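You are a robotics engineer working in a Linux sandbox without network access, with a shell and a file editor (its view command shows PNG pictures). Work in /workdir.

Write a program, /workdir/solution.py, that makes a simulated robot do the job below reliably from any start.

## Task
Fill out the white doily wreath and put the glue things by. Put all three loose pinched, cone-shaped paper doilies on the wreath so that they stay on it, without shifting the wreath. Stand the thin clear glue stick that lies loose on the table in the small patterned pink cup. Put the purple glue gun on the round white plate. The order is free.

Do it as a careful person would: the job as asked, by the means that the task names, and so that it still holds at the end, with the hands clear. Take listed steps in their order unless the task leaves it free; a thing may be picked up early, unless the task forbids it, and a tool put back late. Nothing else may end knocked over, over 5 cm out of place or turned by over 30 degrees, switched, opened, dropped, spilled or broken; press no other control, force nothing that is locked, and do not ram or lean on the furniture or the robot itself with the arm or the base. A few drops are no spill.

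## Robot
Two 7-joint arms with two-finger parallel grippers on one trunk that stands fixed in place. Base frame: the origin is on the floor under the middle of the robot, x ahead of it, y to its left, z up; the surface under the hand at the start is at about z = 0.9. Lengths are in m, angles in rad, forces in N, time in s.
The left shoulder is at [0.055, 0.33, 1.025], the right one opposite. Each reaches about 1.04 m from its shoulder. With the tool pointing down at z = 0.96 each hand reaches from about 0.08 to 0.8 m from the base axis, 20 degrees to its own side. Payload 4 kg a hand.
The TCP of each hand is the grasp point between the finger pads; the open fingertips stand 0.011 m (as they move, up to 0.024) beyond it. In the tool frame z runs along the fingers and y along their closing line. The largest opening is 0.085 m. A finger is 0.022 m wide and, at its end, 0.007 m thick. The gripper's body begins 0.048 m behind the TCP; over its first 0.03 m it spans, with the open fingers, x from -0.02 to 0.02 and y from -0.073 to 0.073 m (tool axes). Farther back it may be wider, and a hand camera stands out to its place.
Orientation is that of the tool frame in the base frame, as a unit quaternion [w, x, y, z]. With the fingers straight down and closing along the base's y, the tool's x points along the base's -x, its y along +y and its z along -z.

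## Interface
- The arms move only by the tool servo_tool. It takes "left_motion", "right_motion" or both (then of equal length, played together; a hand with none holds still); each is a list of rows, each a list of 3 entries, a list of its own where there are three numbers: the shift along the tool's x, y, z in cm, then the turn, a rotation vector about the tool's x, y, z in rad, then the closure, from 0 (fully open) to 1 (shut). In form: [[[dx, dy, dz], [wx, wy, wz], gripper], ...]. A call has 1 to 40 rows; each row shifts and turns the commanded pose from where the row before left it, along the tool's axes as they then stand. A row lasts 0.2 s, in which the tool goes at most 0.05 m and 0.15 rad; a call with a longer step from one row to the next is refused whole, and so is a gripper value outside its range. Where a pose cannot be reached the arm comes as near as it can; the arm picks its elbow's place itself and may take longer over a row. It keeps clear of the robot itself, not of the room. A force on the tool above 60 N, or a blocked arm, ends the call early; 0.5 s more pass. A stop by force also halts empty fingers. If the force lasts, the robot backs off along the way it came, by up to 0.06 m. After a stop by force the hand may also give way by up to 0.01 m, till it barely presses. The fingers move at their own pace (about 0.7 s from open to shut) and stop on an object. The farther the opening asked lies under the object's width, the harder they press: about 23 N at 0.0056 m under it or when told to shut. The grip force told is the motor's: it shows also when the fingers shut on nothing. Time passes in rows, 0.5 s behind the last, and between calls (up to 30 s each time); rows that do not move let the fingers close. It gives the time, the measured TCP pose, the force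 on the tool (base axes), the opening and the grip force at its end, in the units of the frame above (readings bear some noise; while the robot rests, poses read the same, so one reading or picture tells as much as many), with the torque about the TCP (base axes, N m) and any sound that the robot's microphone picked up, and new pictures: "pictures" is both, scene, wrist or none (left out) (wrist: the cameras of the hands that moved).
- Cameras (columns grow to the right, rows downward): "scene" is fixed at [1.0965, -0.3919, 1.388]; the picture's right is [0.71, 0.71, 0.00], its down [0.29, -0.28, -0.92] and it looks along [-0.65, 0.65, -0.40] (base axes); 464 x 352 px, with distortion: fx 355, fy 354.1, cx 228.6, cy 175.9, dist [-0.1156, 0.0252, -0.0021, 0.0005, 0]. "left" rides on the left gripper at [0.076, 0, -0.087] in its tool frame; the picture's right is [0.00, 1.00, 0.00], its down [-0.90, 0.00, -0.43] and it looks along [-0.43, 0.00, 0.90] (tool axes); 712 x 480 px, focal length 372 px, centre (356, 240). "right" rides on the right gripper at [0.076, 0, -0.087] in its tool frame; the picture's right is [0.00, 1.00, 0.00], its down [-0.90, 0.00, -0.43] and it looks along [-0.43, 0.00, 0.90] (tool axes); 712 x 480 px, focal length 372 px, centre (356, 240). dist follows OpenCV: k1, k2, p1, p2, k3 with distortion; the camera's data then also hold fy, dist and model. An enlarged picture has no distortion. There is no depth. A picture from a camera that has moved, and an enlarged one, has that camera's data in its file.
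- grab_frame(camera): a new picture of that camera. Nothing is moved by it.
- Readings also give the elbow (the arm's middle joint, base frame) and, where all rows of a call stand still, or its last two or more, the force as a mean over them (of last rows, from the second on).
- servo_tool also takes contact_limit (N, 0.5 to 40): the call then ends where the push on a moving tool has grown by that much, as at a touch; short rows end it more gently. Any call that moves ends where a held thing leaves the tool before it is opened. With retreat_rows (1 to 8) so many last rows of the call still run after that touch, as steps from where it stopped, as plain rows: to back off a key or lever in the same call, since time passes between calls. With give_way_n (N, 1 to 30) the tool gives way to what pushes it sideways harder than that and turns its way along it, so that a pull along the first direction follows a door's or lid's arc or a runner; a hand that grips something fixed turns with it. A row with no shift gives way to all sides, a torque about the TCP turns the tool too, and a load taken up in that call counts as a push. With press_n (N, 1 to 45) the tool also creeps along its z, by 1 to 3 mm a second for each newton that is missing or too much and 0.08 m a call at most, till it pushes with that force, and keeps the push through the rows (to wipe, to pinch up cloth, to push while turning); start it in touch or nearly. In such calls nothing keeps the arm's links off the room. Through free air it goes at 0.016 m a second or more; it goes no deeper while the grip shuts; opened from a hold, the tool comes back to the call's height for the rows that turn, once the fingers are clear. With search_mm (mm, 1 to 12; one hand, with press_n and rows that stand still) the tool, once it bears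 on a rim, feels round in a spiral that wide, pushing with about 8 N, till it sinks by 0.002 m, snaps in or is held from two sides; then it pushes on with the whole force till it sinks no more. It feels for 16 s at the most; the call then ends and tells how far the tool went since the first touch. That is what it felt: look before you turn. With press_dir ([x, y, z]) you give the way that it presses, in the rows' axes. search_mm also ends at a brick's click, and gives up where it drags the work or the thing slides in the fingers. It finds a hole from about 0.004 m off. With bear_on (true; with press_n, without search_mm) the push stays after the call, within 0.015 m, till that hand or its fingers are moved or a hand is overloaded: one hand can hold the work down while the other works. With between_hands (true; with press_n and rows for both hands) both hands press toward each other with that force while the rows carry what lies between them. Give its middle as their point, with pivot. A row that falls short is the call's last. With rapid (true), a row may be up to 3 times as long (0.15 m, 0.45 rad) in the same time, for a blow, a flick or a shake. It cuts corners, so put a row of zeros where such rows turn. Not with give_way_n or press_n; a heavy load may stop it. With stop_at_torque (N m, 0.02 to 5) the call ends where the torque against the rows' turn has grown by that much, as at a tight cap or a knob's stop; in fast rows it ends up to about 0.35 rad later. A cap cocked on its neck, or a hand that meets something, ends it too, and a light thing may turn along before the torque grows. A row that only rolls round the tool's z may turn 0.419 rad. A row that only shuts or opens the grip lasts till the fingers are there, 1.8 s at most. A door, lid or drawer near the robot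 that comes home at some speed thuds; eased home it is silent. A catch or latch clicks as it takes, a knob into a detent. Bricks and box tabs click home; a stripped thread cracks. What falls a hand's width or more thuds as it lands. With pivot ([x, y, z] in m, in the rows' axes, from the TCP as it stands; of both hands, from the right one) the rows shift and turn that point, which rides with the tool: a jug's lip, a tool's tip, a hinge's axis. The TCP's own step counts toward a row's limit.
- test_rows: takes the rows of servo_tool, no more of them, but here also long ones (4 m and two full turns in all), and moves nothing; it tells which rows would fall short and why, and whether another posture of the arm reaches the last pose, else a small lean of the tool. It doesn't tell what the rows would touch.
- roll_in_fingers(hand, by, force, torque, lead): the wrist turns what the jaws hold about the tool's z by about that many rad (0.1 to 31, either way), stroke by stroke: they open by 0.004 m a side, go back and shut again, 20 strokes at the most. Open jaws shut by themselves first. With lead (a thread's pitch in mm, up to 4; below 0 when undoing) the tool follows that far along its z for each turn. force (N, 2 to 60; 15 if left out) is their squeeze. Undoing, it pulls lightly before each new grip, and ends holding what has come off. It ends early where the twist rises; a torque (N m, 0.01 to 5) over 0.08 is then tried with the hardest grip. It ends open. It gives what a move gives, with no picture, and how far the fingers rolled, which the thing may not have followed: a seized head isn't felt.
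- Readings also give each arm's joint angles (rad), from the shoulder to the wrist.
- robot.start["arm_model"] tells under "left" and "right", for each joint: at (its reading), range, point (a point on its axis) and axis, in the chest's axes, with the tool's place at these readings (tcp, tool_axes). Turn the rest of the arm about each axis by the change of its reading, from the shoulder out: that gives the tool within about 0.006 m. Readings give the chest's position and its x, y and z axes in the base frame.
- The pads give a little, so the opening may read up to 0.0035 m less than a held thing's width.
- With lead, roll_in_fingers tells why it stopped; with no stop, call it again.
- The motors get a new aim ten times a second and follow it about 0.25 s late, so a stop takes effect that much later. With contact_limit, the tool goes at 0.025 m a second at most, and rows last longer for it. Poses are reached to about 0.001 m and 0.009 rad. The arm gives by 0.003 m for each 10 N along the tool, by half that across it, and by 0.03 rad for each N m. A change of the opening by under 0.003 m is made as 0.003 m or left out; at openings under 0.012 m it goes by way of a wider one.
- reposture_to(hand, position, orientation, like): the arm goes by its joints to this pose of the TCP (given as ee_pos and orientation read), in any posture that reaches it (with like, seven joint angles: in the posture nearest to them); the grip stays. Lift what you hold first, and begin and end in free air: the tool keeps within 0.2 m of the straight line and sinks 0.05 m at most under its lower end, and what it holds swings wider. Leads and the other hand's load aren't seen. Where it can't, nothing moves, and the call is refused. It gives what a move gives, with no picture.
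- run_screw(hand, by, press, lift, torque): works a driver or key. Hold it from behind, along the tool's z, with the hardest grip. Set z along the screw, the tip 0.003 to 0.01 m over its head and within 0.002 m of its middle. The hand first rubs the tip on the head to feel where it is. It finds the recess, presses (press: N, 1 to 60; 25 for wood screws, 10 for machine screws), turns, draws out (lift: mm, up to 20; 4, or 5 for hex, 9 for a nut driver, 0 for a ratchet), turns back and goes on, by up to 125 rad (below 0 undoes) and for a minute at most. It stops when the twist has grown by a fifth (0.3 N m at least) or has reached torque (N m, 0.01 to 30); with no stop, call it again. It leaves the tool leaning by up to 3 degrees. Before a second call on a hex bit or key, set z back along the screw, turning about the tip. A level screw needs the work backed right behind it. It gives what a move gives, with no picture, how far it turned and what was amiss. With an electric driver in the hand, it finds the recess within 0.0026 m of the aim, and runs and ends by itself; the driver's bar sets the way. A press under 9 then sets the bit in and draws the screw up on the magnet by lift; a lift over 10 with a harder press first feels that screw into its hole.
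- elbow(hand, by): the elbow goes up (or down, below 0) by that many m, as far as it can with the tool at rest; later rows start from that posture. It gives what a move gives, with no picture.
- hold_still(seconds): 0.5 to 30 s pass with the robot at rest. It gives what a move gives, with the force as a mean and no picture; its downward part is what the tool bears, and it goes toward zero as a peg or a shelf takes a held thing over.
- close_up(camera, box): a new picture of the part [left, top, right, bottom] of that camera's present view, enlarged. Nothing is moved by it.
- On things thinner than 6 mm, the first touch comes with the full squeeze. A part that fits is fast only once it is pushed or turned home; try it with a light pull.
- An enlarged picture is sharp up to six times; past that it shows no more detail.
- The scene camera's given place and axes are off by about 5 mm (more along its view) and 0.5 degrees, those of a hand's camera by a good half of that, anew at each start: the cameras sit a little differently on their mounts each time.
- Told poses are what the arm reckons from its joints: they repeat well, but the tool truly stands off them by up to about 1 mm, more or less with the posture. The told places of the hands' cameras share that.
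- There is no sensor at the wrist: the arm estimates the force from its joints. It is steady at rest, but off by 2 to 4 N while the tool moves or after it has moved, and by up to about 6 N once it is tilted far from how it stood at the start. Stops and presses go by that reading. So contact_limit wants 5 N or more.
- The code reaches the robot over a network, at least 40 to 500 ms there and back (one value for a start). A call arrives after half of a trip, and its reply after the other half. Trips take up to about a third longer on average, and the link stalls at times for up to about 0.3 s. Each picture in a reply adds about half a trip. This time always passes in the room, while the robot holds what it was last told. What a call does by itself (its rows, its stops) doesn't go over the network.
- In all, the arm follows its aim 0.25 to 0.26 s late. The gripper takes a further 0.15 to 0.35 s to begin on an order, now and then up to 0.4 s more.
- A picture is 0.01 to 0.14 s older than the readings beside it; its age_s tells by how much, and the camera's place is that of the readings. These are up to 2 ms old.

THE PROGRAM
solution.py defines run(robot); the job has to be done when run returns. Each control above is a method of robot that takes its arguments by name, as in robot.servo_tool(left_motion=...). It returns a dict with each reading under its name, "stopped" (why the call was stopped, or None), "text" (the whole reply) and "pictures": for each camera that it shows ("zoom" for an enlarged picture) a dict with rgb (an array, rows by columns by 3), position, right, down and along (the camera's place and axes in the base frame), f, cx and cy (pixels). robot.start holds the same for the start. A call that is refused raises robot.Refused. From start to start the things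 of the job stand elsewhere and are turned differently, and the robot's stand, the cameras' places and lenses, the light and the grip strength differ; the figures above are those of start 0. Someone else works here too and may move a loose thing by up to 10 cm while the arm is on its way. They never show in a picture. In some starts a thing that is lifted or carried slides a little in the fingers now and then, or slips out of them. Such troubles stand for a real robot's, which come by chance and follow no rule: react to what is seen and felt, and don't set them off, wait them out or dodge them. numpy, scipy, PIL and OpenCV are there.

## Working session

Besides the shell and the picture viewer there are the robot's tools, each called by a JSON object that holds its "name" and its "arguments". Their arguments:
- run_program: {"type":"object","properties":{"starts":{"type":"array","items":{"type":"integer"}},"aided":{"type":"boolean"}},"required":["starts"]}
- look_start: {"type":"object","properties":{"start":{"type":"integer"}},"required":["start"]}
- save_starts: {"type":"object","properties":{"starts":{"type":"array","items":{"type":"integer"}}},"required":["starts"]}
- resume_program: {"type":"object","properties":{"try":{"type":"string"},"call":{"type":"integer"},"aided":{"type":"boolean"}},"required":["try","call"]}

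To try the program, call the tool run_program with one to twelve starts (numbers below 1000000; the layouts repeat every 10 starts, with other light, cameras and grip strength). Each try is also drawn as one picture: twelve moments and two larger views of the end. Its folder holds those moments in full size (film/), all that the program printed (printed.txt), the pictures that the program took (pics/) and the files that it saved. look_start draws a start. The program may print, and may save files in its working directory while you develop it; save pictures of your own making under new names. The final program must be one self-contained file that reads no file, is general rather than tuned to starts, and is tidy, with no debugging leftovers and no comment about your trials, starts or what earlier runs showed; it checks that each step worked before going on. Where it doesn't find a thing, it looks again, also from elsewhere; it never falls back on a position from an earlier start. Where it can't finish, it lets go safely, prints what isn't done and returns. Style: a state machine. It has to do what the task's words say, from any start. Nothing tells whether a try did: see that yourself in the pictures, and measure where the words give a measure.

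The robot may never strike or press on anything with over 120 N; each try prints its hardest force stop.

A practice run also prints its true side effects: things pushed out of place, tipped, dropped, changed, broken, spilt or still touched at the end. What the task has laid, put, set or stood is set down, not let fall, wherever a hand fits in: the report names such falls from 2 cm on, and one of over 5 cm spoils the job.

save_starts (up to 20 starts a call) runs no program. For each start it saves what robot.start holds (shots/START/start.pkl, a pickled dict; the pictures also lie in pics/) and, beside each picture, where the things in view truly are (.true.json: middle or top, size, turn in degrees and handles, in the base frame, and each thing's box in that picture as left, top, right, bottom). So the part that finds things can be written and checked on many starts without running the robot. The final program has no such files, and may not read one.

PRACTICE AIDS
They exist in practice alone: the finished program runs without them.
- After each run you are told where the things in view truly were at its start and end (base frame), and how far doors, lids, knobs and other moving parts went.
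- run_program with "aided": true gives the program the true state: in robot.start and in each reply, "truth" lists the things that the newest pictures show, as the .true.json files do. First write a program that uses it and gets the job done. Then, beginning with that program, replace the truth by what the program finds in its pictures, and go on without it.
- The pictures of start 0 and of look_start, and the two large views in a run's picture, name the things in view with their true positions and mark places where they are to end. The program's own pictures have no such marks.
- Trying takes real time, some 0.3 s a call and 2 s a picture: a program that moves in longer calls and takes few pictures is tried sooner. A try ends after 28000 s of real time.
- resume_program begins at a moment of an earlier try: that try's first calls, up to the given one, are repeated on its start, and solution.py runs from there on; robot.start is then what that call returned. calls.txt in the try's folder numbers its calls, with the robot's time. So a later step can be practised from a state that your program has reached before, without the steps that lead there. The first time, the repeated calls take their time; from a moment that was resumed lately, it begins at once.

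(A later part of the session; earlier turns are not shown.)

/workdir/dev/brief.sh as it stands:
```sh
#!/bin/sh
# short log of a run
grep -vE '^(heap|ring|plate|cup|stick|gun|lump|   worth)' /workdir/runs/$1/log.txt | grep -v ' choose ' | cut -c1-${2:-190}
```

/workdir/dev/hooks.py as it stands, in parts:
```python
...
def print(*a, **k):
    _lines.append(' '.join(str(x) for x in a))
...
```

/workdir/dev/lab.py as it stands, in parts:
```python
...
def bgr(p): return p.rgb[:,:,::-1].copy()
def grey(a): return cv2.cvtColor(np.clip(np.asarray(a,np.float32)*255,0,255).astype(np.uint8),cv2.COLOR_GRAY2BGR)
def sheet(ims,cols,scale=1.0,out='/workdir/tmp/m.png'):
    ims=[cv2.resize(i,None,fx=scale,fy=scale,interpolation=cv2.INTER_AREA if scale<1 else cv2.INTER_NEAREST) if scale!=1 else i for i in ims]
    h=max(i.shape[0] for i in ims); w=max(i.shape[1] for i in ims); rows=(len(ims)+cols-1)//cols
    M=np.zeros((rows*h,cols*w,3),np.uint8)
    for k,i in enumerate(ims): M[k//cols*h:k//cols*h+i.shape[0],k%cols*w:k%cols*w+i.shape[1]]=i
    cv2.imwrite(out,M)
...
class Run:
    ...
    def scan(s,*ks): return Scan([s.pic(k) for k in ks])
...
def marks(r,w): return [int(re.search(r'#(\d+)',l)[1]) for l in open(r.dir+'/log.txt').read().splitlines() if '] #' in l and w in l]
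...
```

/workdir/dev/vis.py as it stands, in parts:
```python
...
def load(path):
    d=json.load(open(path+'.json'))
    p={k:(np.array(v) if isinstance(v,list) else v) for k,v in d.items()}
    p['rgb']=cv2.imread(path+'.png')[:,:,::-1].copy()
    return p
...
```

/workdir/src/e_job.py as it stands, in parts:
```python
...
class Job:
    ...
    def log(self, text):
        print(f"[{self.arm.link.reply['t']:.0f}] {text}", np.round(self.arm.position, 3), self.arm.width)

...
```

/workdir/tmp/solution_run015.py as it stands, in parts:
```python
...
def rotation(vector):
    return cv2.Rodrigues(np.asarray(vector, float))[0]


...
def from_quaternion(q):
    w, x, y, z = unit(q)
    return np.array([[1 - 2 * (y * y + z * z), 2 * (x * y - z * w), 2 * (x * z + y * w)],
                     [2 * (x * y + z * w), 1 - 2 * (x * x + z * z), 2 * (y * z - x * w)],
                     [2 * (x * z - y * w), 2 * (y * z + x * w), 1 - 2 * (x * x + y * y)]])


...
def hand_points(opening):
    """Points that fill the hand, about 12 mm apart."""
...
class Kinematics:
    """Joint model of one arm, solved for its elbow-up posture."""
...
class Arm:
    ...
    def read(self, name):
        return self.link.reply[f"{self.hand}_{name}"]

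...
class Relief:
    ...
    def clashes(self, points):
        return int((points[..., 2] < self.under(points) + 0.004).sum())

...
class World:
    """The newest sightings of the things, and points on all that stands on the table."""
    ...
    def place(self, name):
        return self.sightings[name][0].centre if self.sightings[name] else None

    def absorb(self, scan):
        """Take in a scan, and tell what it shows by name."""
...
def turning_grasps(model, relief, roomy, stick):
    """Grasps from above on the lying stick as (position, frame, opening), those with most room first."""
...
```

View /workdir/tmp/m.png

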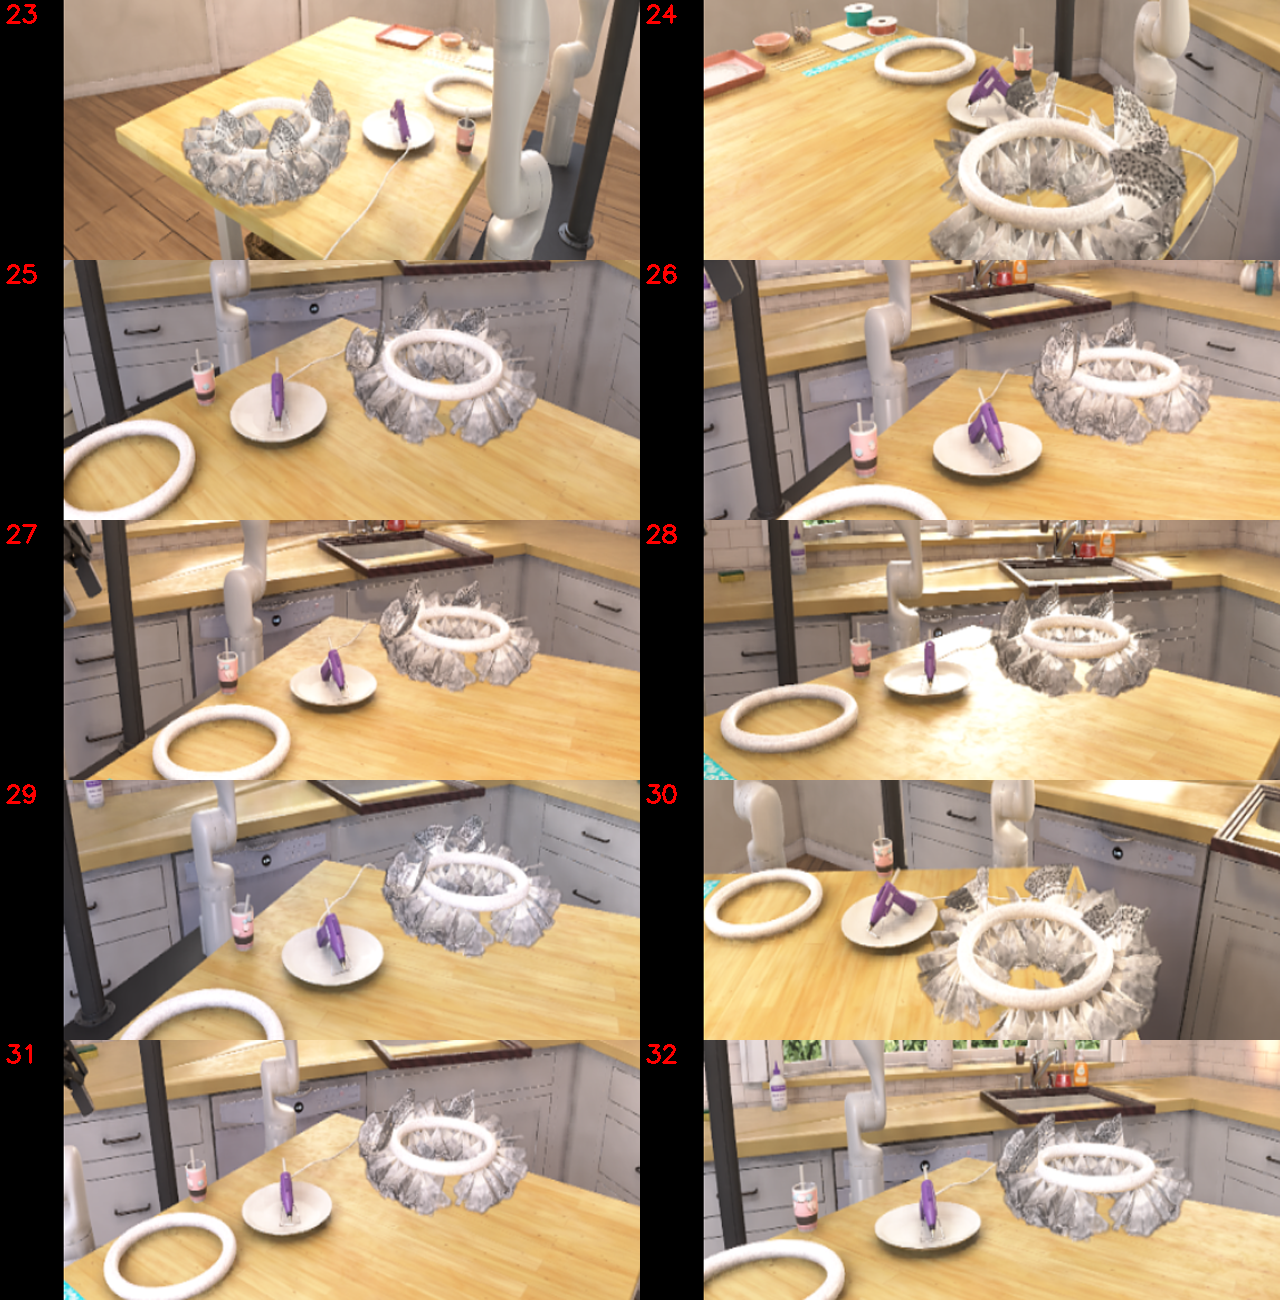

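```bash
cd /workdir && cat dev/sub.py; cat > tmp/x1.py <<'E'
exec(open('/workdir/dev/lab.py').read())
for d in sorted(glob.glob('/workdir/runs/013_*')):
    r=Run(os.path.basename(d)); out=[]
    for st in ('lift_stick','lay_doily','set_gun_down'):
        for m in marks(r,st):
            for k in range(m+1,m+9):
                n,kw,rep=r.calls[k]
                rows=kw.get('left_motion',[])
                if len(rows)>8 and rows[0][2]==1 and 'contact_limit' not in kw:
                    p0=np.array(r.calls[k-1][2]['left_ee_pos']); R=from_quaternion(r.calls[k-1][2]['left_orientation']); p=p0.copy(); zs=[]
                    for s,w,g in rows:
                        p=p+R@np.array(s)/100; R=R@rotation(w); zs.append(p[2])
                    out.append(f'{st[:3]} {p0[2]:.3f}->{max(zs):.3f}->{zs[-1]:.3f} n{len(rows)}'); break
    print(os.path.basename(d),' | '.join(out))
E
python3 tmp/x1.py
```

```text
A,B,C,D,J=('/workdir/src/'+n for n in ('a_core.py','b_vision.py','c_find.py','d_plan.py','e_job.py'))
def sub(p,a,b):
    s=open(p).read(); assert s.count(a)==1,(p,a[:80],s.count(a)); open(p,'w').write(s.replace(a,b))
def cut(p,a,b,new):
    """replace from the start of a up to (not including) b"""
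    s=open(p).read(); assert s.count(a)==1,(p,a,s.count(a)); i=s.index(a); j=s.index(b,i+1) if b else len(s)
    open(p,'w').write(s[:i]+new+s[j:])
013_start13 lif 0.955->1.163->1.163 n23 | lif 0.955->1.159->1.159 n40 | lay 1.030->1.141->1.107 n34 | lay 1.024->1.133->1.091 n34 | lay 1.028->1.142->1.096 n26 | set 0.961->1.013->0.998 n23
013_start14 lif 0.955->1.163->1.163 n38 | lay 1.032->1.139->1.105 n33 | lay 1.024->1.132->1.087 n34 | lay 1.047->1.145->1.113 n24 | set 0.958->1.028->0.997 n24
013_start15 lif 0.956->1.163->1.163 n38 | lay 1.024->1.140->1.091 n39 | lay 1.032->1.119->1.090 n18 | lay 1.032->1.174->1.103 n31 | set 0.962->1.006->1.000 n23
013_start17 lif 0.955->1.163->1.163 n24 | lay 1.032->1.132->1.104 n32 | lay 1.023->1.129->1.091 n34 | lay 1.036->1.134->1.099 n24 | set 0.960->1.001->0.999 n23
013_start18 lif 0.955->1.163->1.163 n38 | lay 1.025->1.134->1.103 n37 | lay 1.032->1.139->1.103 n34 | lay 1.013->1.106->1.081 n21 | set 0.960->1.005->0.998 n23
013_start19 lif 0.956->1.159->1.159 n40 | lay 1.025->1.138->1.106 n30 | lay 1.024->1.164->1.104 n37 | lay 1.032->1.138->1.098 n25 | set 0.963->1.009->1.000 n23
013_start20 lif 0.956->1.163->1.163 n38 | lay 1.028->1.140->1.107 n32 | lay 1.022->1.141->1.107 n37 | lay 1.052->1.154->1.117 n24 | set 0.960->1.002->0.999 n23
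013_start21 lif 0.955->1.163->1.163 n38 | lay 1.027->1.134->1.105 n34 | lay 1.022->1.126->1.082 n33 | lay 1.009->1.108->1.072 n22 | set 0.960->1.002->0.998 n27
013_start22 lif 0.956->1.163->1.163 n38 | lay 1.032->1.181->1.115 n35 | lay 1.024->1.134->1.092 n37 | lay 1.031->1.133->1.100 n25 | set 0.959->1.012->0.996 n24
013_start8 lif 0.955->1.163->1.163 n38 | lay 1.028->1.138->1.109 n32 | lay 1.023->1.127->1.088 n34 | lay 1.008->1.111->1.078 n22 | set 0.962->1.007->0.999 n23
```

```bash
cd /workdir && sh dev/brief.sh 014_start4 130 | head -30; echo; sh dev/brief.sh 014_start6 130 | head -24; echo ...; grep -E 'DROPPED gun' -A45 runs/014_start6/log.txt | cut -c1-130
```

```text
[0] #0 survey [0.344 0.421 1.184] 0.0851
mount [-0.003  0.001  0.001] [-6.3 -5.5 -2.  -5.3]
[29] #11 look_at_stick [0.221 0.177 1.236] 0.0851
   bar in cup 0.054566856
   bar in cup 0.019624585
   bar in cup 0.06621684
[42] #17 turn_stick [0.151 0.19  1.096] 0.0851
   still 1.0
   call 20 stopped: stopped in row 7 (left hand): the force on the tool changed by as much as was asked; the commanded pose now li
   still 1.0
[66] #27 look_at_stick [0.222 0.187 0.966] 0.03
   bar in cup 0.04999425
   bar in cup 0.017476222
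   bar in cup 0.05565981
[85] #36 lift_stick [0.176 0.2   1.097] 0.0847
   still 1.0
   call 39 stopped: stopped in row 6 (left hand): the force on the tool changed by as much as was asked; the commanded pose now li
   still 1.0
   DROPPED stick 0.85 [0.228 0.095 1.136]
lift_stick: it slipped out of the fingers
[116] #47 recover [0.228 0.095 1.136] 0.0
[125] #50 look_at_stick [0.233 0.197 1.237] 0.03
   bar in cup 0.052461967
   bar in cup 0.022692868
   bar in cup 0.06452713
look_at_stick: there is no room to turn the stick
[136] #56 recover [0.208 0.043 1.096] 0.0851
[143] #59 look_at_stick [0.233 0.197 1.236] 0.0851
   bar in cup 0.056396928
   bar in cup 0.026229914

[0] #0 survey [0.371 0.272 1.207] 0.0851
mount [ 0.005 -0.002 -0.004] [11.   6.9 -0.3  6.8]
[26] #11 look_at_stick [0.221 0.178 1.236] 0.0851
   bar in cup 0.05662795
   bar in cup 0.026996437
   bar in cup 0.06277907
[38] #17 turn_stick [0.2   0.142 1.096] 0.0851
   still 1.0
   call 20 stopped: stopped in row 6 (left hand): the force on the tool changed by as much as was asked; the commanded pose now li
   still 1.0
[60] #27 look_at_stick [0.271 0.152 0.966] 0.03
   bar in cup 0.058339648
   bar in cup 0.023685288
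   bar in cup 0.06458411
[80] #36 lift_stick [0.221 0.157 1.096] 0.0851
   still 1.0
   call 39 stopped: stopped in row 6 (left hand): the force on the tool changed by as much as was asked; the commanded pose now li
   still 1.0
   DROPPED stick 0.73 [0.256 0.001 1.109]
lift_stick: it slipped out of the fingers
[103] #46 recover [0.256 0.001 1.109] 0.0
[114] #49 look_at_stick [0.233 0.197 1.236] 0.03
   bar in cup 0.056560677
   bar in cup 0.024545707
...
   DROPPED gun 0.68 [0.376 0.151 1.015]
set_gun_down: it slipped out of the fingers
[792] #398 recover [0.376 0.151 1.015] 0.0
[799] #403 choose [0.234 0.198 1.237] 0.0554
Traceback (most recent call last):
  File "solution.py", line 1542, in run
    Job(rec).run()
    ~~~~~~~~~~~~^^
  File "solution.py", line 1160, in run
    if DEBUG: self.log(state.__name__)
              ~~~~~~~~^^^^^^^^^^^^^^^^
  File "solution.py", line 1537, in _log2
    if text == 'choose' and (self.arm.link.reply['t'] > CAP[0] or sum(not l.startswith(('[', ' ', 'stick ', 'cup ', 'plate ', 'gun
                                                                                                                                  
TimeoutError: dev cap
```

```bash
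cd /workdir && cat > tmp/x2.py <<'E'
exec(open('/workdir/dev/lab.py').read())
ims=[]; saved={}
for name,m in (('014_start4',50),('014_start6',49)):
    r=Run(name); w=World(); model=Kinematics(r.calls[0][2],'left')
    for ks in ((6,7,8),(9,10,11),(12,13,14),(15,16,17),(m+1,m+2,m+3),(m+4,m+5,m+6)):
        sc=r.scan(*ks); f=w.absorb(sc)
    stick=f['stick'][0]; P=sc.references[0]
    print(name,stick.centre,stick.along,w.place('cup'),w.place('plate'))
    saved[name]=(w.cloud,{k:[vars(t) if k!='gun' else {'centre':t.centre} for t in v] for k,v in w.sightings.items()},vars(stick),m+4)
    relief,roomy=w.relief(),w.relief(margin=0.015)
    for p,R,o in turning_grasps(model,relief,roomy,stick)[:8]:
        h=p+hand_points(o)@R.T; print('  ',p,R[:,2],o,relief.clashes(h),roomy.clashes(h))
    ims.append(bgr(P))
    g=relief.grid[120:280,240:400]; ims.append(cv2.resize(grey(np.clip((g-.9)/.1,0,1))[::-1,::-1],(480,480),interpolation=0))
sheet(ims,2)
pickle.dump(saved,open('/workdir/tmp/x2.pkl','wb'))
E
rm -f tmp/m.png; python3 tmp/x2.py; cat tmp/w8.py
```

```text
014_start4 [0.2453 0.0229 0.9   ] [0.9428 0.3335 0.    ] [0.2106 0.0551 0.9   ] [0.3817 0.1089 0.9   ]
   [0.2781 0.0345 0.9264] [-0.3532 -0.1249 -0.9272] 0.03 0 5
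   [0.2781 0.0345 0.9264] [-0.3532 -0.1249 -0.9272] 0.03 0 5
   [0.2706 0.0318 0.9264] [-0.3532 -0.1249 -0.9272] 0.03 0 8
   [0.2706 0.0318 0.9264] [-0.3532 -0.1249 -0.9272] 0.03 0 8
   [0.2793 0.0349 0.924 ] [ 0.  0. -1.] 0.03 0 20
   [0.2793 0.0349 0.924 ] [-0. -0. -1.] 0.03 0 20
   [0.2781 0.0345 0.9264] [-0.3532 -0.1249 -0.9272] 0.021 0 3
   [0.2781 0.0345 0.9264] [-0.3532 -0.1249 -0.9272] 0.021 0 3
014_start6 [ 0.2106 -0.0422  0.9   ] [0.5978 0.8016 0.    ] [ 0.2453 -0.0571  0.9   ] [0.4275 0.0591 0.9   ]
   [ 0.1851 -0.0765  0.9264] [ 0.224   0.3003 -0.9272] 0.03 0 9
   [ 0.1851 -0.0765  0.9264] [ 0.224   0.3003 -0.9272] 0.03 0 9
   [ 0.1851 -0.0765  0.9264] [ 0.224   0.3003 -0.9272] 0.021 0 6
   [ 0.1851 -0.0765  0.9264] [ 0.224   0.3003 -0.9272] 0.021 0 6
   [ 0.1843 -0.0775  0.924 ] [ 0.  0. -1.] 0.03 6 26
   [ 0.1843 -0.0775  0.924 ] [-0. -0. -1.] 0.03 6 26
   [ 0.1898 -0.0701  0.9264] [ 0.224   0.3003 -0.9272] 0.03 6 26
   [ 0.1898 -0.0701  0.9264] [ 0.224   0.3003 -0.9272] 0.03 6 26
exec(open('/workdir/dev/lab.py').read())
rng=np.random.default_rng(1)
for run in sys.argv[1:]:
    r=Run(run); w=World(); model=Kinematics(r.calls[0][2],'left')
    for ks in ((6,7,8),(9,10,11),(12,13,14),(15,16,17)):
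        s=r.scan(*ks); f=w.absorb(s)
        if ks[0]==9: wide=s.references[0]
    st=f['stick'][0]; rel=w.relief(margin=0.003); res=Counter(); bad=[]; ts=[]
    for it in range(40):
        c=st.centre+rng.uniform(0.0,0.1)*heading(rng.uniform(0,6.3)); a=rotation(rng.uniform(-1.6,1.6)*UP)@st.along
        body=line(c-0.051*a,c+0.051*a,0.004)
        if rel.clashes(body) or wide.share(wide.top|wide.pale,body+0.0*UP)<0.95: continue
        k=SimpleNamespace(centre=c,along=a); t=time.time()
        if slanted_grasp(model,w.relief(),c,a): res['slant']+=1; continue
        try:
            way,o=plan_turning(model,w,k,wide); p,R=way[0]; cl=w.relief(margin=0.003).clashes(p+hand_points(o)@R.T)
            res['turn' if cl==0 else 'turn-clash']+=1
            if cl: bad.append(('clash',cl,c[:2].round(3).tolist(),round(np.degrees(bearing(a)))))
        except Setback: res['fail']+=1; bad.append(('fail',c[:2].round(3).tolist(),round(np.degrees(bearing(a)))))
        ts.append(round(time.time()-t,1))
    print(run,dict(res),'t',sorted(ts)[-4:],'cup',w.place('cup'),bad,flush=True)
```

View /workdir/tmp/m.png

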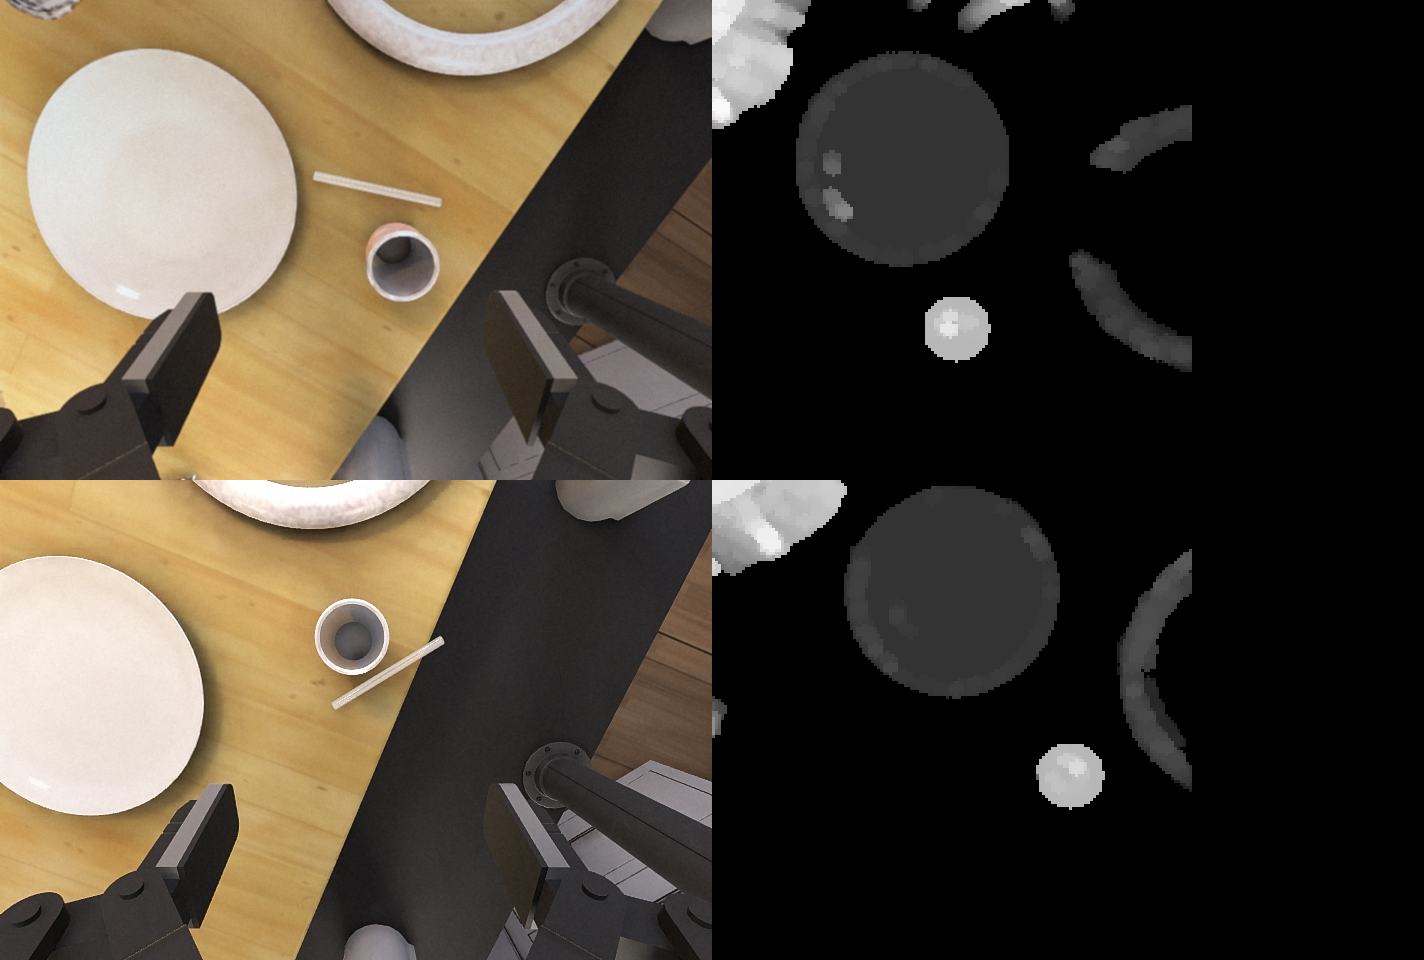

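```bash
cd /workdir && grep -hE '^(look_at|pick_|turn_|lift_|stand_|lay_|set_|inspect|survey|recover)[a-z_]*: ' runs/0{08,09,10,11,12,13,15}_*/printed.txt 2>/dev/null | sed -E 's/[0-9]\.[0-9]+/N/' | cut -c1-90 | sort | uniq -c | sort -rn | head -30; ls runs | sed 's/_start.*//' | uniq -c | tr '\n' ' '; echo; grep -lE 'no longer where' runs/0{08,09,10,11,12,13,15}_*/printed.txt | while read f; do echo $f $(grep 'no longer' $f | cut -d: -f1); done; cat dev/ends.py
```

```text
     13 lay_doily: the wreath is no longer where it was seen
     12 turn_stick: a thing is no longer where it was seen
      6 look_at_doilies: no pinch on the doily is in reach
      5 stand_stick: the stick or the cup is not where it should be
      5 look_at_stick: there is no room to turn the stick
      5 lay_doily: the hand fell short of its pose
      4 pick_gun: a thing is no longer where it was seen
      4 pick_doily: a thing is no longer where it was seen
      4 look_at_stick: the cup is nowhere to be seen
      4 lift_stick: the stick cannot be stood in the cup as it is held
      3 look_at_doilies: the hand fell short of its pose
      2 pick_doily: the fingers shut to N m
      1 turn_stick: it is no longer where it was seen
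      1 stand_stick: the stick did not go into the cup
      1 look_at_doilies: stopped in row 6 (right hand): the arm was blocked (hand on the other arm
      1 lift_stick: the fingers shut to N m
      1 lift_stick: it slipped out of the fingers
      1 lift_stick: a thing is no longer where it was seen
      1 002       1 003       1 004       1 005       3 006       3 007       1 008       3 009       6 010       8 011       6 012      10 013       8 014      10 015 
runs/009_start0/printed.txt turn_stick
runs/009_start2/printed.txt lay_doily lay_doily lay_doily lay_doily lay_doily lay_doily lay_doily
runs/009_start7/printed.txt lay_doily lay_doily lay_doily lay_doily lay_doily lay_doily
runs/010_start6/printed.txt turn_stick
runs/011_start16/printed.txt pick_doily
runs/011_start3/printed.txt turn_stick
runs/011_start5/printed.txt lift_stick
runs/011_start9/printed.txt pick_doily pick_gun pick_gun pick_gun pick_gun
runs/012_start14/printed.txt turn_stick turn_stick turn_stick turn_stick turn_stick turn_stick
runs/013_start13/printed.txt turn_stick
runs/013_start15/printed.txt pick_doily
runs/013_start17/printed.txt turn_stick
runs/013_start18/printed.txt pick_doily
runs/013_start19/printed.txt turn_stick
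runs/015_start25/printed.txt turn_stick
"""end state of aided runs, from the last truth that shows each thing"""
import pickle,glob,sys,numpy as np
for d in sorted(glob.glob(f'/workdir/runs/{sys.argv[1]}_*')):
    c=pickle.load(open(d+'/calls.pkl','rb')); last={}
    for n,k,r in c:
        if isinstance(r,dict) and r.get('truth'):
            ds=[x for x in r['truth'] if x['name']=='pinched doily']
            if len(ds)==3: last['d']=ds
            for x in r['truth']: last[x['name']]=x
    W=np.array(last['doily wreath']['centre']); f=lambda a,b: round(float(np.linalg.norm((np.array(a)-b)[:2])),3)
    print(d[-12:],[(f(x['centre'],W),round(np.degrees(np.arctan2(*(np.array(x['centre'])-W)[1::-1]))),x['centre'][2]) for x in last['d']],'wreath yaw',last['doily wreath']['yaw'],
      'stick',f(last['glue stick']['centre'],np.array(last['candle cup']['top'])),last['glue stick']['centre'][2],'gun',f(last['hot glue gun']['centre'],np.array(last['side plate']['centre'])),last['hot glue gun']['centre'][2])
```

```bash
cd /workdir && grep -n . runs/015_start31/calls.txt | sed -n '58,100p' | cut -c1-150; ls runs/015_start31/pics | grep png | sed -n '40,100p' | tr '\n' ' '
```

```text
58:58 146.2 s servo_tool
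59:59 152.0 s servo_tool
60:60 153.1 s servo_tool
61:61 154.2 s servo_tool
62:62 155.2 s servo_tool
63:63 156.3 s servo_tool
64:64 157.3 s servo_tool
65:65 165.3 s servo_tool
66:66 167.2 s servo_tool
67:67 168.8 s servo_tool
68:68 170.6 s servo_tool
69:69 177.8 s servo_tool
70:70 181.5 s servo_tool
71:71 182.9 s servo_tool
72:72 184.5 s servo_tool
73:73 188.5 s servo_tool
74:74 189.8 s servo_tool
75:75 190.8 s servo_tool
76:76 196.5 s servo_tool
77:77 197.6 s servo_tool
78:78 198.6 s servo_tool
79:79 199.7 s servo_tool
80:80 200.7 s servo_tool
81:81 201.8 s servo_tool
82:82 208.7 s servo_tool
83:83 210.6 s servo_tool
84:84 212.0 s servo_tool
85:85 213.8 s servo_tool
86:86 221.1 s servo_tool
87:87 224.5 s servo_tool
88:88 225.9 s servo_tool
89:89 227.5 s servo_tool
90:90 231.6 s servo_tool
91:91 232.9 s servo_tool
92:92 234.0 s servo_tool
93:93 239.7 s servo_tool
94:94 240.8 s servo_tool
95:95 241.8 s servo_tool
96:96 242.9 s servo_tool
97:97 243.9 s servo_tool
98:98 245.0 s servo_tool
99:99 249.4 s servo_tool
100:100 250.7 s servo_tool
082_left.png 083_left.png 084_left.png 085_left.png 087_left.png 090_left.png 095_left.png 097_left.png 098_left.png 099_left.png 100_left.png 101_left.png 103_left.png 104_left.png 105_left.png 106_left.png 107_left.png 111_left.png 116_left.png 117_left.png 118_left.png 119_left.png 121_left.png 122_left.png 123_left.png 124_left.png 125_left.png 126_left.png 127_left.png 128_left.png 129_left.png 131_left.png 132_left.png 133_left.png 134_left.png 143_left.png 144_left.png 145_left.png 146_left.png 147_left.png 148_left.png 149_left.png 151_left.png 152_left.png 153_left.png 154_left.png 158_left.png 162_left.png 163_left.png 165_left.png 166_left.png 167_left.png 168_left.png 169_left.png 170_left.png 171_left.png 172_left.png 175_left.png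 177_left.png 182_left.png 183_left.png 
```

```bash
cd /workdir && sed -n '100,125p' runs/015_start31/calls.txt | cut -d' ' -f1,2,4 | tr '\n' ';'; rm -f tmp/m.png; python3 - <<'E'
import cv2,numpy as np
ims=[]
for n in (101,103,104,105,106,107,111,116):
    im=cv2.resize(cv2.imread(f'/workdir/runs/015_start31/pics/{n:03d}_left.png'),None,fx=.5,fy=.5,interpolation=cv2.INTER_AREA); cv2.putText(im,str(n),(5,22),0,.8,(0,0,255),2); ims.append(im)
cv2.imwrite('/workdir/tmp/m.png',np.vstack([np.hstack(ims[:4]),np.hstack(ims[4:])]))
E
```

```text
100 250.7 servo_tool;101 251.9 servo_tool;102 252.9 servo_tool;103 254.0 servo_tool;104 255.2 servo_tool;105 264.6 servo_tool;106 266.5 servo_tool;107 267.9 servo_tool;108 269.7 servo_tool;109 270.7 servo_tool;110 271.8 servo_tool;111 275.1 servo_tool;112 282.4 reposture_to;113 285.8 servo_tool;114 287.1 servo_tool;115 288.3 servo_tool;116 294.9 servo_tool;117 296.0 servo_tool;118 297.1 servo_tool;119 298.2 servo_tool;120 299.2 servo_tool;121 300.4 servo_tool;122 308.8 servo_tool;123 310.7 servo_tool;124 312.1 servo_tool;125 313.9 servo_tool;
```

View /workdir/tmp/m.png

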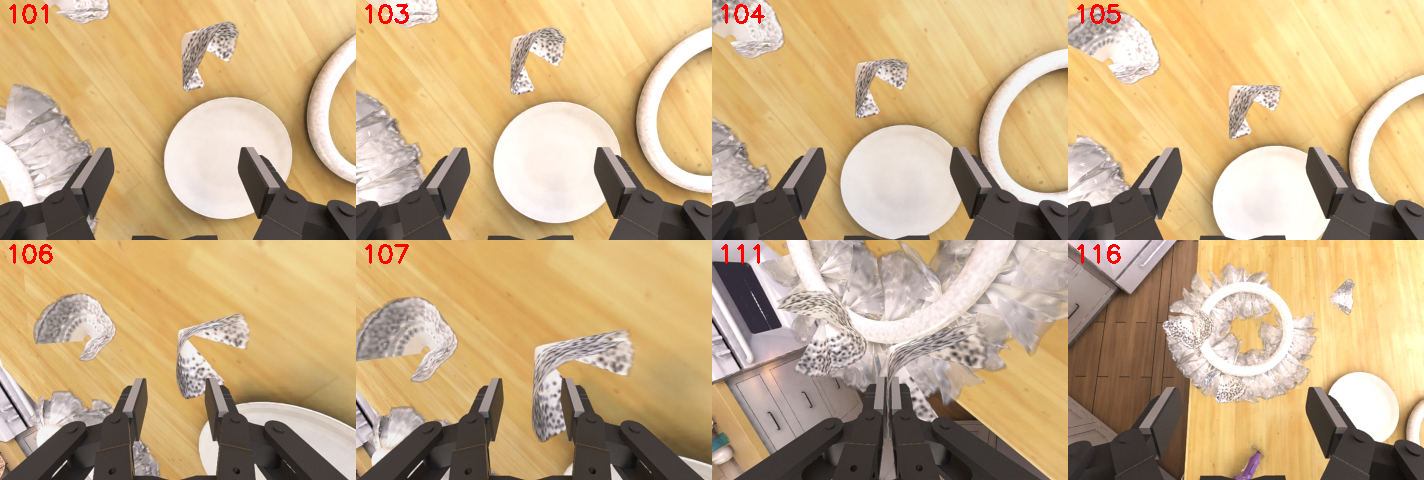

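```bash
cd /workdir && rm -f tmp/m.png; python3 - <<'E'
import cv2,numpy as np
ims=[]
for n in (123,126,127,128,143,147,153,154):
    im=cv2.resize(cv2.imread(f'/workdir/runs/015_start31/pics/{n:03d}_left.png'),None,fx=.5,fy=.5,interpolation=cv2.INTER_AREA); cv2.putText(im,str(n),(5,22),0,.8,(0,0,255),2); ims.append(im)
for n in (129,131,132,133,134,144,151,152):
    im=cv2.resize(cv2.imread(f'/workdir/runs/015_start31/pics/{n:03d}_left.png'),None,fx=.5,fy=.5,interpolation=cv2.INTER_AREA); cv2.putText(im,str(n),(5,22),0,.8,(0,0,255),2); ims.append(im)
cv2.imwrite('/workdir/tmp/m.png',np.vstack([np.hstack(ims[i:i+4]) for i in range(0,16,4)]))
E
```

```text
(no output)
```

View /workdir/tmp/m.png

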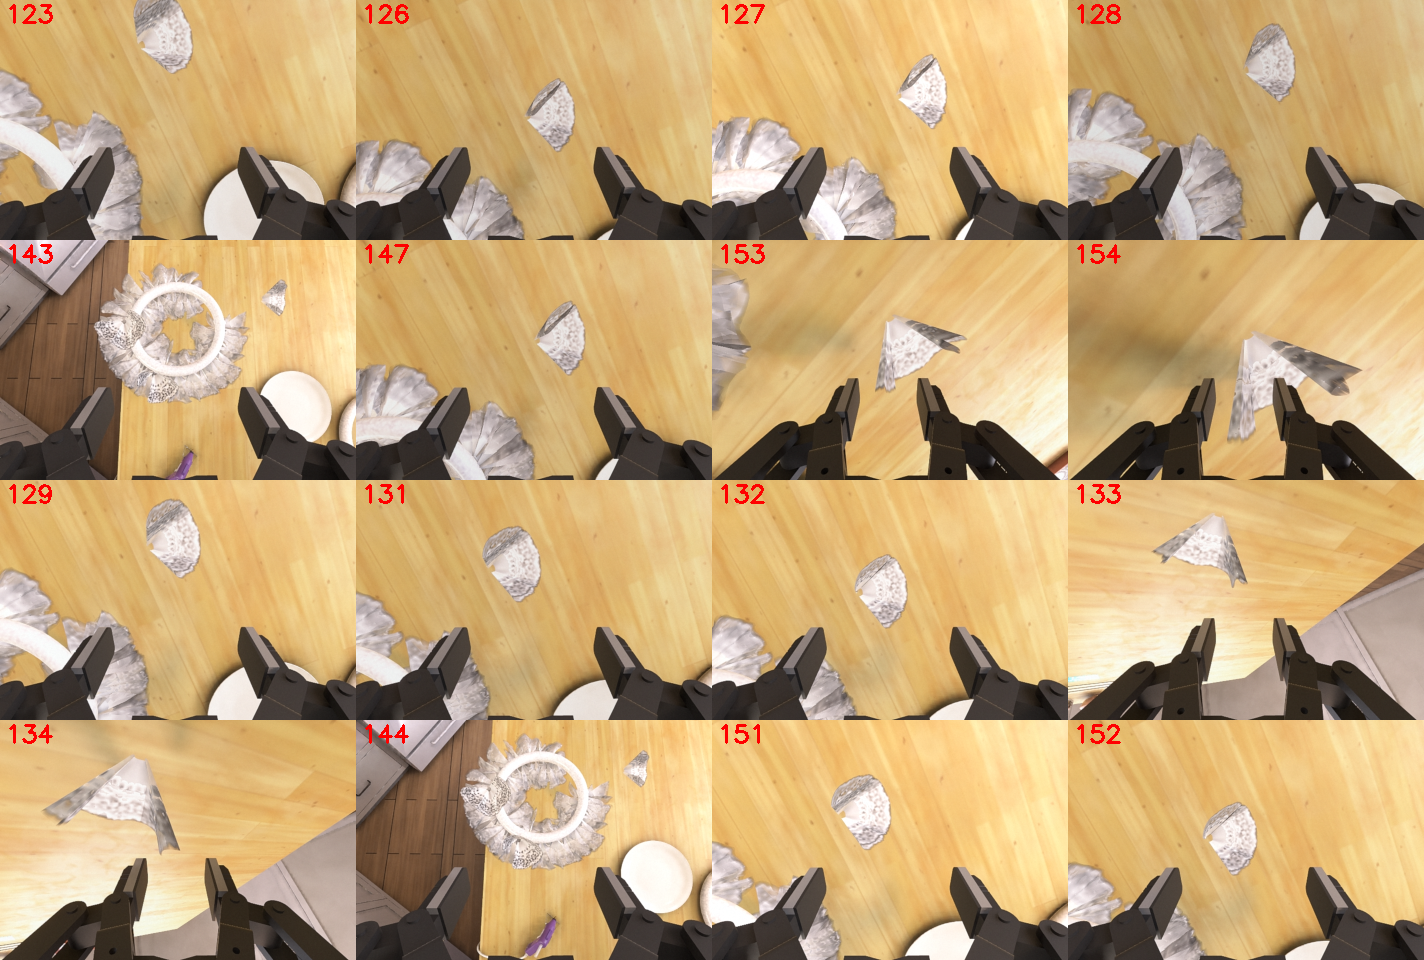

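```bash
cd /workdir && cat > tmp/x3.py <<'E'
import pickle,glob,numpy as np
np.set_printoptions(precision=3,suppress=True)
for d in sorted(glob.glob('/workdir/runs/0[01][0-39]_*')):
    try: c=pickle.load(open(d+'/calls.pkl','rb'))
    except Exception: continue
    last={}; grip=0
    for k,(n,kw,r) in enumerate(c):
        if not isinstance(r,dict): continue
        if kw.get('left_motion') and kw['left_motion'][-1][2]==1: last={a:b for a,b in last.items() if np.linalg.norm(b[:2]-np.array(r['left_ee_pos'][:2]))>0.07}
        for x in r.get('truth') or []:
            if x['name'] not in('pinched doily','glue stick','hot glue gun','side plate','small cup','doily wreath') or 'centre' not in x: continue
            p=np.array(x['centre']); key=x['name']
            if key=='pinched doily':
                co=np.array(x['corners']) if 'corners' in x else None
                key+=str(x.get('id',''))+(' %.2f'%np.linalg.norm(co[0]-co[1]) if co is not None else '')
            if key in last and np.linalg.norm(p-last[key])>0.02 and abs(p[2]-last[key][2])<0.006 and r.get('left_grip_width',1)>0.02:
                print(d[-12:],k,key,last[key],'->',p,'%.3f'%np.linalg.norm(p-last[key]),{y['name'][:6]+str(i):round(float(np.linalg.norm(np.array(y['centre'])[:2]-p[:2])),3) for i,y in enumerate(r['truth']) if 'centre' in y and 0<np.linalg.norm(np.array(y['centre'])[:2]-p[:2])<(0.3 if 'wreath' in y['name'] else 0.18)})
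            last[key]=p
E
python3 tmp/x3.py | cut -c1-230 | head -40; python3 -c "
import pickle
c=pickle.load(open('/workdir/runs/013_start15/calls.pkl','rb'))
print([x for x in c[0][2]['truth'] if 'pinched' in x['name']][0])"
```

```text
s/009_start0 0 pinched doily 0.08 [ 0.55  -0.055  0.922] -> [0.708 0.048 0.917] 0.189 {'pinche0': 0.125}
s/009_start0 1 pinched doily 0.08 [0.708 0.048 0.917] -> [ 0.55  -0.055  0.922] 0.189 {'pinche0': 0.108}
s/009_start0 1 pinched doily 0.08 [ 0.55  -0.055  0.922] -> [0.708 0.048 0.917] 0.189 {'pinche0': 0.125}
s/009_start0 2 pinched doily 0.08 [0.708 0.048 0.917] -> [ 0.55  -0.055  0.922] 0.189 {'pinche0': 0.108}
s/009_start0 2 pinched doily 0.08 [ 0.55  -0.055  0.922] -> [0.708 0.048 0.917] 0.189 {'pinche0': 0.125}
s/009_start0 3 pinched doily 0.08 [0.708 0.048 0.917] -> [ 0.55  -0.055  0.922] 0.189 {'pinche0': 0.108}
s/009_start0 3 pinched doily 0.08 [ 0.55  -0.055  0.922] -> [0.708 0.048 0.917] 0.189 {'pinche0': 0.125}
s/009_start0 4 pinched doily 0.08 [0.708 0.048 0.917] -> [ 0.55  -0.055  0.922] 0.189 {'pinche0': 0.108}
s/009_start0 4 pinched doily 0.08 [ 0.55  -0.055  0.922] -> [0.708 0.048 0.917] 0.189 {'pinche0': 0.125}
s/009_start0 5 pinched doily 0.08 [0.708 0.048 0.917] -> [ 0.55  -0.055  0.922] 0.189 {'pinche0': 0.108}
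s/009_start0 5 pinched doily 0.08 [ 0.55  -0.055  0.922] -> [0.708 0.048 0.917] 0.189 {'pinche0': 0.125}
s/009_start0 6 pinched doily 0.08 [0.708 0.048 0.917] -> [ 0.55  -0.055  0.922] 0.189 {'pinche0': 0.108}
s/009_start0 6 pinched doily 0.08 [ 0.55  -0.055  0.922] -> [0.708 0.048 0.917] 0.189 {'pinche0': 0.125}
s/009_start0 7 pinched doily 0.08 [0.708 0.048 0.917] -> [ 0.55  -0.055  0.922] 0.189 {'pinche0': 0.108}
s/009_start0 7 pinched doily 0.08 [ 0.55  -0.055  0.922] -> [0.708 0.048 0.917] 0.189 {'pinche0': 0.125}
s/009_start0 8 pinched doily 0.08 [0.708 0.048 0.917] -> [ 0.55  -0.055  0.922] 0.189 {'pinche0': 0.108}
s/009_start0 8 pinched doily 0.08 [ 0.55  -0.055  0.922] -> [0.708 0.048 0.917] 0.189 {'pinche0': 0.125}
s/009_start0 9 pinched doily 0.08 [0.708 0.048 0.917] -> [ 0.55  -0.055  0.922] 0.189 {'pinche0': 0.108}
s/009_start0 9 pinched doily 0.08 [ 0.55  -0.055  0.922] -> [0.708 0.048 0.917] 0.189 {'pinche0': 0.125}
s/009_start0 10 pinched doily 0.08 [0.708 0.048 0.917] -> [ 0.55  -0.055  0.922] 0.189 {'pinche0': 0.108}
s/009_start0 10 pinched doily 0.08 [ 0.55  -0.055  0.922] -> [0.708 0.048 0.917] 0.189 {'pinche0': 0.125}
s/009_start0 11 pinched doily 0.08 [0.708 0.048 0.917] -> [ 0.55  -0.055  0.922] 0.189 {'pinche0': 0.108}
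s/009_start0 11 pinched doily 0.08 [ 0.55  -0.055  0.922] -> [0.708 0.048 0.917] 0.189 {'pinche0': 0.125}
s/009_start0 12 pinched doily 0.08 [0.708 0.048 0.917] -> [ 0.55  -0.055  0.922] 0.189 {'pinche0': 0.108}
s/009_start0 12 pinched doily 0.08 [ 0.55  -0.055  0.922] -> [0.708 0.048 0.917] 0.189 {'pinche0': 0.125}
s/009_start0 13 pinched doily 0.08 [0.708 0.048 0.917] -> [ 0.55  -0.055  0.922] 0.189 {'pinche0': 0.108}
s/009_start0 13 pinched doily 0.08 [ 0.55  -0.055  0.922] -> [0.708 0.048 0.917] 0.189 {'pinche0': 0.125}
s/009_start0 14 pinched doily 0.08 [0.708 0.048 0.917] -> [ 0.55  -0.055  0.922] 0.189 {'pinche0': 0.108}
s/009_start0 14 pinched doily 0.08 [ 0.55  -0.055  0.922] -> [0.708 0.048 0.917] 0.189 {'pinche0': 0.125}
s/009_start0 15 pinched doily 0.08 [0.708 0.048 0.917] -> [ 0.55  -0.055  0.922] 0.189 {'pinche0': 0.108}
s/009_start0 15 pinched doily 0.08 [ 0.55  -0.055  0.922] -> [0.708 0.048 0.917] 0.189 {'pinche0': 0.125}
s/009_start0 15 glue stick [0.194 0.126 0.903] -> [0.203 0.059 0.904] 0.068 {'side p7': 0.177, 'small 8': 0.063}
s/009_start0 16 pinched doily 0.08 [0.708 0.048 0.917] -> [ 0.55  -0.055  0.922] 0.189 {'pinche0': 0.108}
s/009_start0 16 pinched doily 0.08 [ 0.55  -0.055  0.922] -> [0.708 0.048 0.917] 0.189 {'pinche0': 0.125}
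s/009_start0 16 glue stick [0.203 0.059 0.904] -> [0.207 0.028 0.904] 0.031 {'side p7': 0.176, 'small 8': 0.048}
s/009_start0 17 pinched doily 0.08 [0.708 0.048 0.917] -> [ 0.55  -0.055  0.922] 0.189 {'pinche0': 0.108}
s/009_start0 17 pinched doily 0.08 [ 0.55  -0.055  0.922] -> [0.708 0.048 0.917] 0.189 {'pinche0': 0.125}
s/009_start0 18 pinched doily 0.08 [0.708 0.048 0.917] -> [ 0.55  -0.055  0.922] 0.189 {'pinche0': 0.108}
s/009_start0 18 pinched doily 0.08 [ 0.55  -0.055  0.922] -> [0.708 0.048 0.917] 0.189 {'pinche0': 0.125}
s/009_start0 19 pinched doily 0.08 [0.708 0.048 0.917] -> [ 0.55  -0.055  0.922] 0.189 {'pinche0': 0.108}
{'name': 'pinched doily', 'centre': [0.683, 0.148, 0.919], 'corners': [[0.706, 0.213, 0.911], [0.646, 0.183, 0.905], [0.648, 0.122, 0.954], [0.706, 0.13, 0.91]], 'top_z': 0.982, 'own_corners': [[0.655, 0.124, 0.962], [0.658, 0.192, 0.921], [0.669, 0.202, 0.906], [0.648, 0.122, 0.954]], 'lies_open': 0.33}Traceback (most recent call last):
  File "/workdir/tmp/x3.py", line 17, in <module>
    print(d[-12:],k,key,last[key],'->',p,'%.3f'%np.linalg.norm(p-last[key]),{y['name'][:6]+str(i):round(float(np.linalg.norm(np.array(y['centre'])[:2]-p[:2])),3) for i,y in enumerate(r['truth']) if 'centre' in y and 0<np.linalg.norm(np.array(y['centre'])[:2]-p[:2])<(0.3 if 'wreath' in y['name'] else 0.18)})
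    ~~~~~^^^^^^^^^^^^^^^^^^^^^^^^^^^^^^^^^^^^^^^^^^^^^^^^^^^^^^^^^^^^^^^^^^^^^^^^^^^^^^^^^^^^^^^^^^^^^^^^^^^^^^^^^^^^^^^^^^^^^^^^^^^^^^^^^^^^^^^^^^^^^^^^^^^^^^^^^^^^^^^^^^^^^^^^^^^^^^^^^^^^^^^^^^^^^^^^^^^^^^^^^^^^^^^^^^^^^^^^^^^^^^^^^^^^^^^^^^^^^^^^^^^^^^^^^^^^^^^^^^^^^^^^^^^^^^^^^^^^^^^^^^^^^^^^^^^^^^^^^^^
BrokenPipeError: [Errno 32] Broken pipe
```

```bash
cd /workdir && cat > tmp/x3.py <<'E'
import pickle,glob,numpy as np,re
np.set_printoptions(precision=3,suppress=True)
for run in '009_start0 010_start6 011_start16 011_start3 011_start5 011_start9 012_start14 013_start13 013_start15 013_start17 013_start18 013_start19'.split():
    d='/workdir/runs/'+run; c=pickle.load(open(d+'/calls.pkl','rb')); L=open(d+'/log.txt').read().splitlines()
    i=[i for i,l in enumerate(L) if 'no longer' in l][0]; k=int(re.search(r'#(\d+)',L[i+1])[1]); name='glue stick' if 'stick' in L[i] else 'pinched doily'
    def things(a,b):
        out={}
        for n,kw,r in c[a:b]:
            if isinstance(r,dict):
                for x in r.get('truth') or []:
                    if 'centre' in x: out[(x['name'],tuple(x['centre']))]=x
        return out
    first,now=things(0,12),things(k+3,k+12)
    for (n,p),x in now.items():
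        if n==name and all(np.linalg.norm(np.subtract(p,q))>0.015 for m,q in first if m==n) and p[2]<0.95:
            print(run,k,n,p,x.get('yaw'),'was',[q for m,q in first if m==n][:3],{(m[:9],round(float(np.linalg.norm(np.subtract(p,q)[:2])),3)) for m,q in now if 0.01<np.linalg.norm(np.subtract(p,q)[:2])<(0.32 if 'wreath' in m else 0.2)}); break
E
python3 tmp/x3.py | cut -c1-290
```

```text
009_start0 15 glue stick (0.207, 0.028, 0.904) 100.0 was [(0.194, 0.126, 0.903)] {('small cup', 0.048), ('side plat', 0.176)}
010_start6 18 glue stick (0.242, 0.054, 0.904) 100.0 was [(0.244, 0.126, 0.903)] {('small cup', 0.11), ('side plat', 0.188)}
011_start16 60 pinched doily (0.69, 0.0, 0.917) None was [(0.633, 0.048, 0.919), (0.6, -0.055, 0.922), (0.758, 0.048, 0.917)] {('pinched d', 0.083), ('pinched d', 0.105)}
011_start3 15 glue stick (0.309, 0.153, 0.904) 100.0 was [(0.244, 0.176, 0.903)] {('side plat', 0.128), ('small cup', 0.092)}
011_start5 31 glue stick (0.297, 0.192, 0.904) 40.0 was [(0.294, 0.226, 0.903)] {('side plat', 0.186), ('small cup', 0.104)}
011_start9 60 pinched doily (0.74, 0.175, 0.917) None was [(0.683, 0.148, 0.919), (0.65, 0.045, 0.922), (0.808, 0.148, 0.917)] {('pinched d', 0.158), ('pinched d', 0.073), ('doily wre', 0.27)}
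012_start14 21 glue stick (0.277, 0.148, 0.904) 100.0 was [(0.194, 0.176, 0.903)] {('small cup', 0.114), ('side plat', 0.11)}
013_start13 55 glue stick (0.292, 0.128, 0.904) 120.0 was [(0.244, 0.176, 0.903)] {('small cup', 0.062), ('side plat', 0.139)}
013_start15 72 pinched doily (0.689, 0.122, 0.92) None was [(0.683, 0.148, 0.919), (0.65, 0.045, 0.922), (0.808, 0.148, 0.917)] {('pinched d', 0.122), ('pinched d', 0.087), ('doily wre', 0.319)}
013_start17 21 glue stick (0.323, 0.25, 0.904) 100.0 was [(0.244, 0.226, 0.903)] {('side plat', 0.14), ('glue gun ', 0.189), ('glue stic', 0.186), ('hot glue ', 0.184)}
013_start18 68 pinched doily (0.68, 0.071, 0.917) None was [(0.633, 0.048, 0.919), (0.6, -0.055, 0.922), (0.758, 0.048, 0.917)] {('pinched d', 0.081), ('pinched d', 0.149), ('doily wre', 0.273)}
013_start19 18 glue stick (0.367, 0.159, 0.904) 100.0 was [(0.294, 0.226, 0.903)] {('side plat', 0.113), ('small cup', 0.084)}
```

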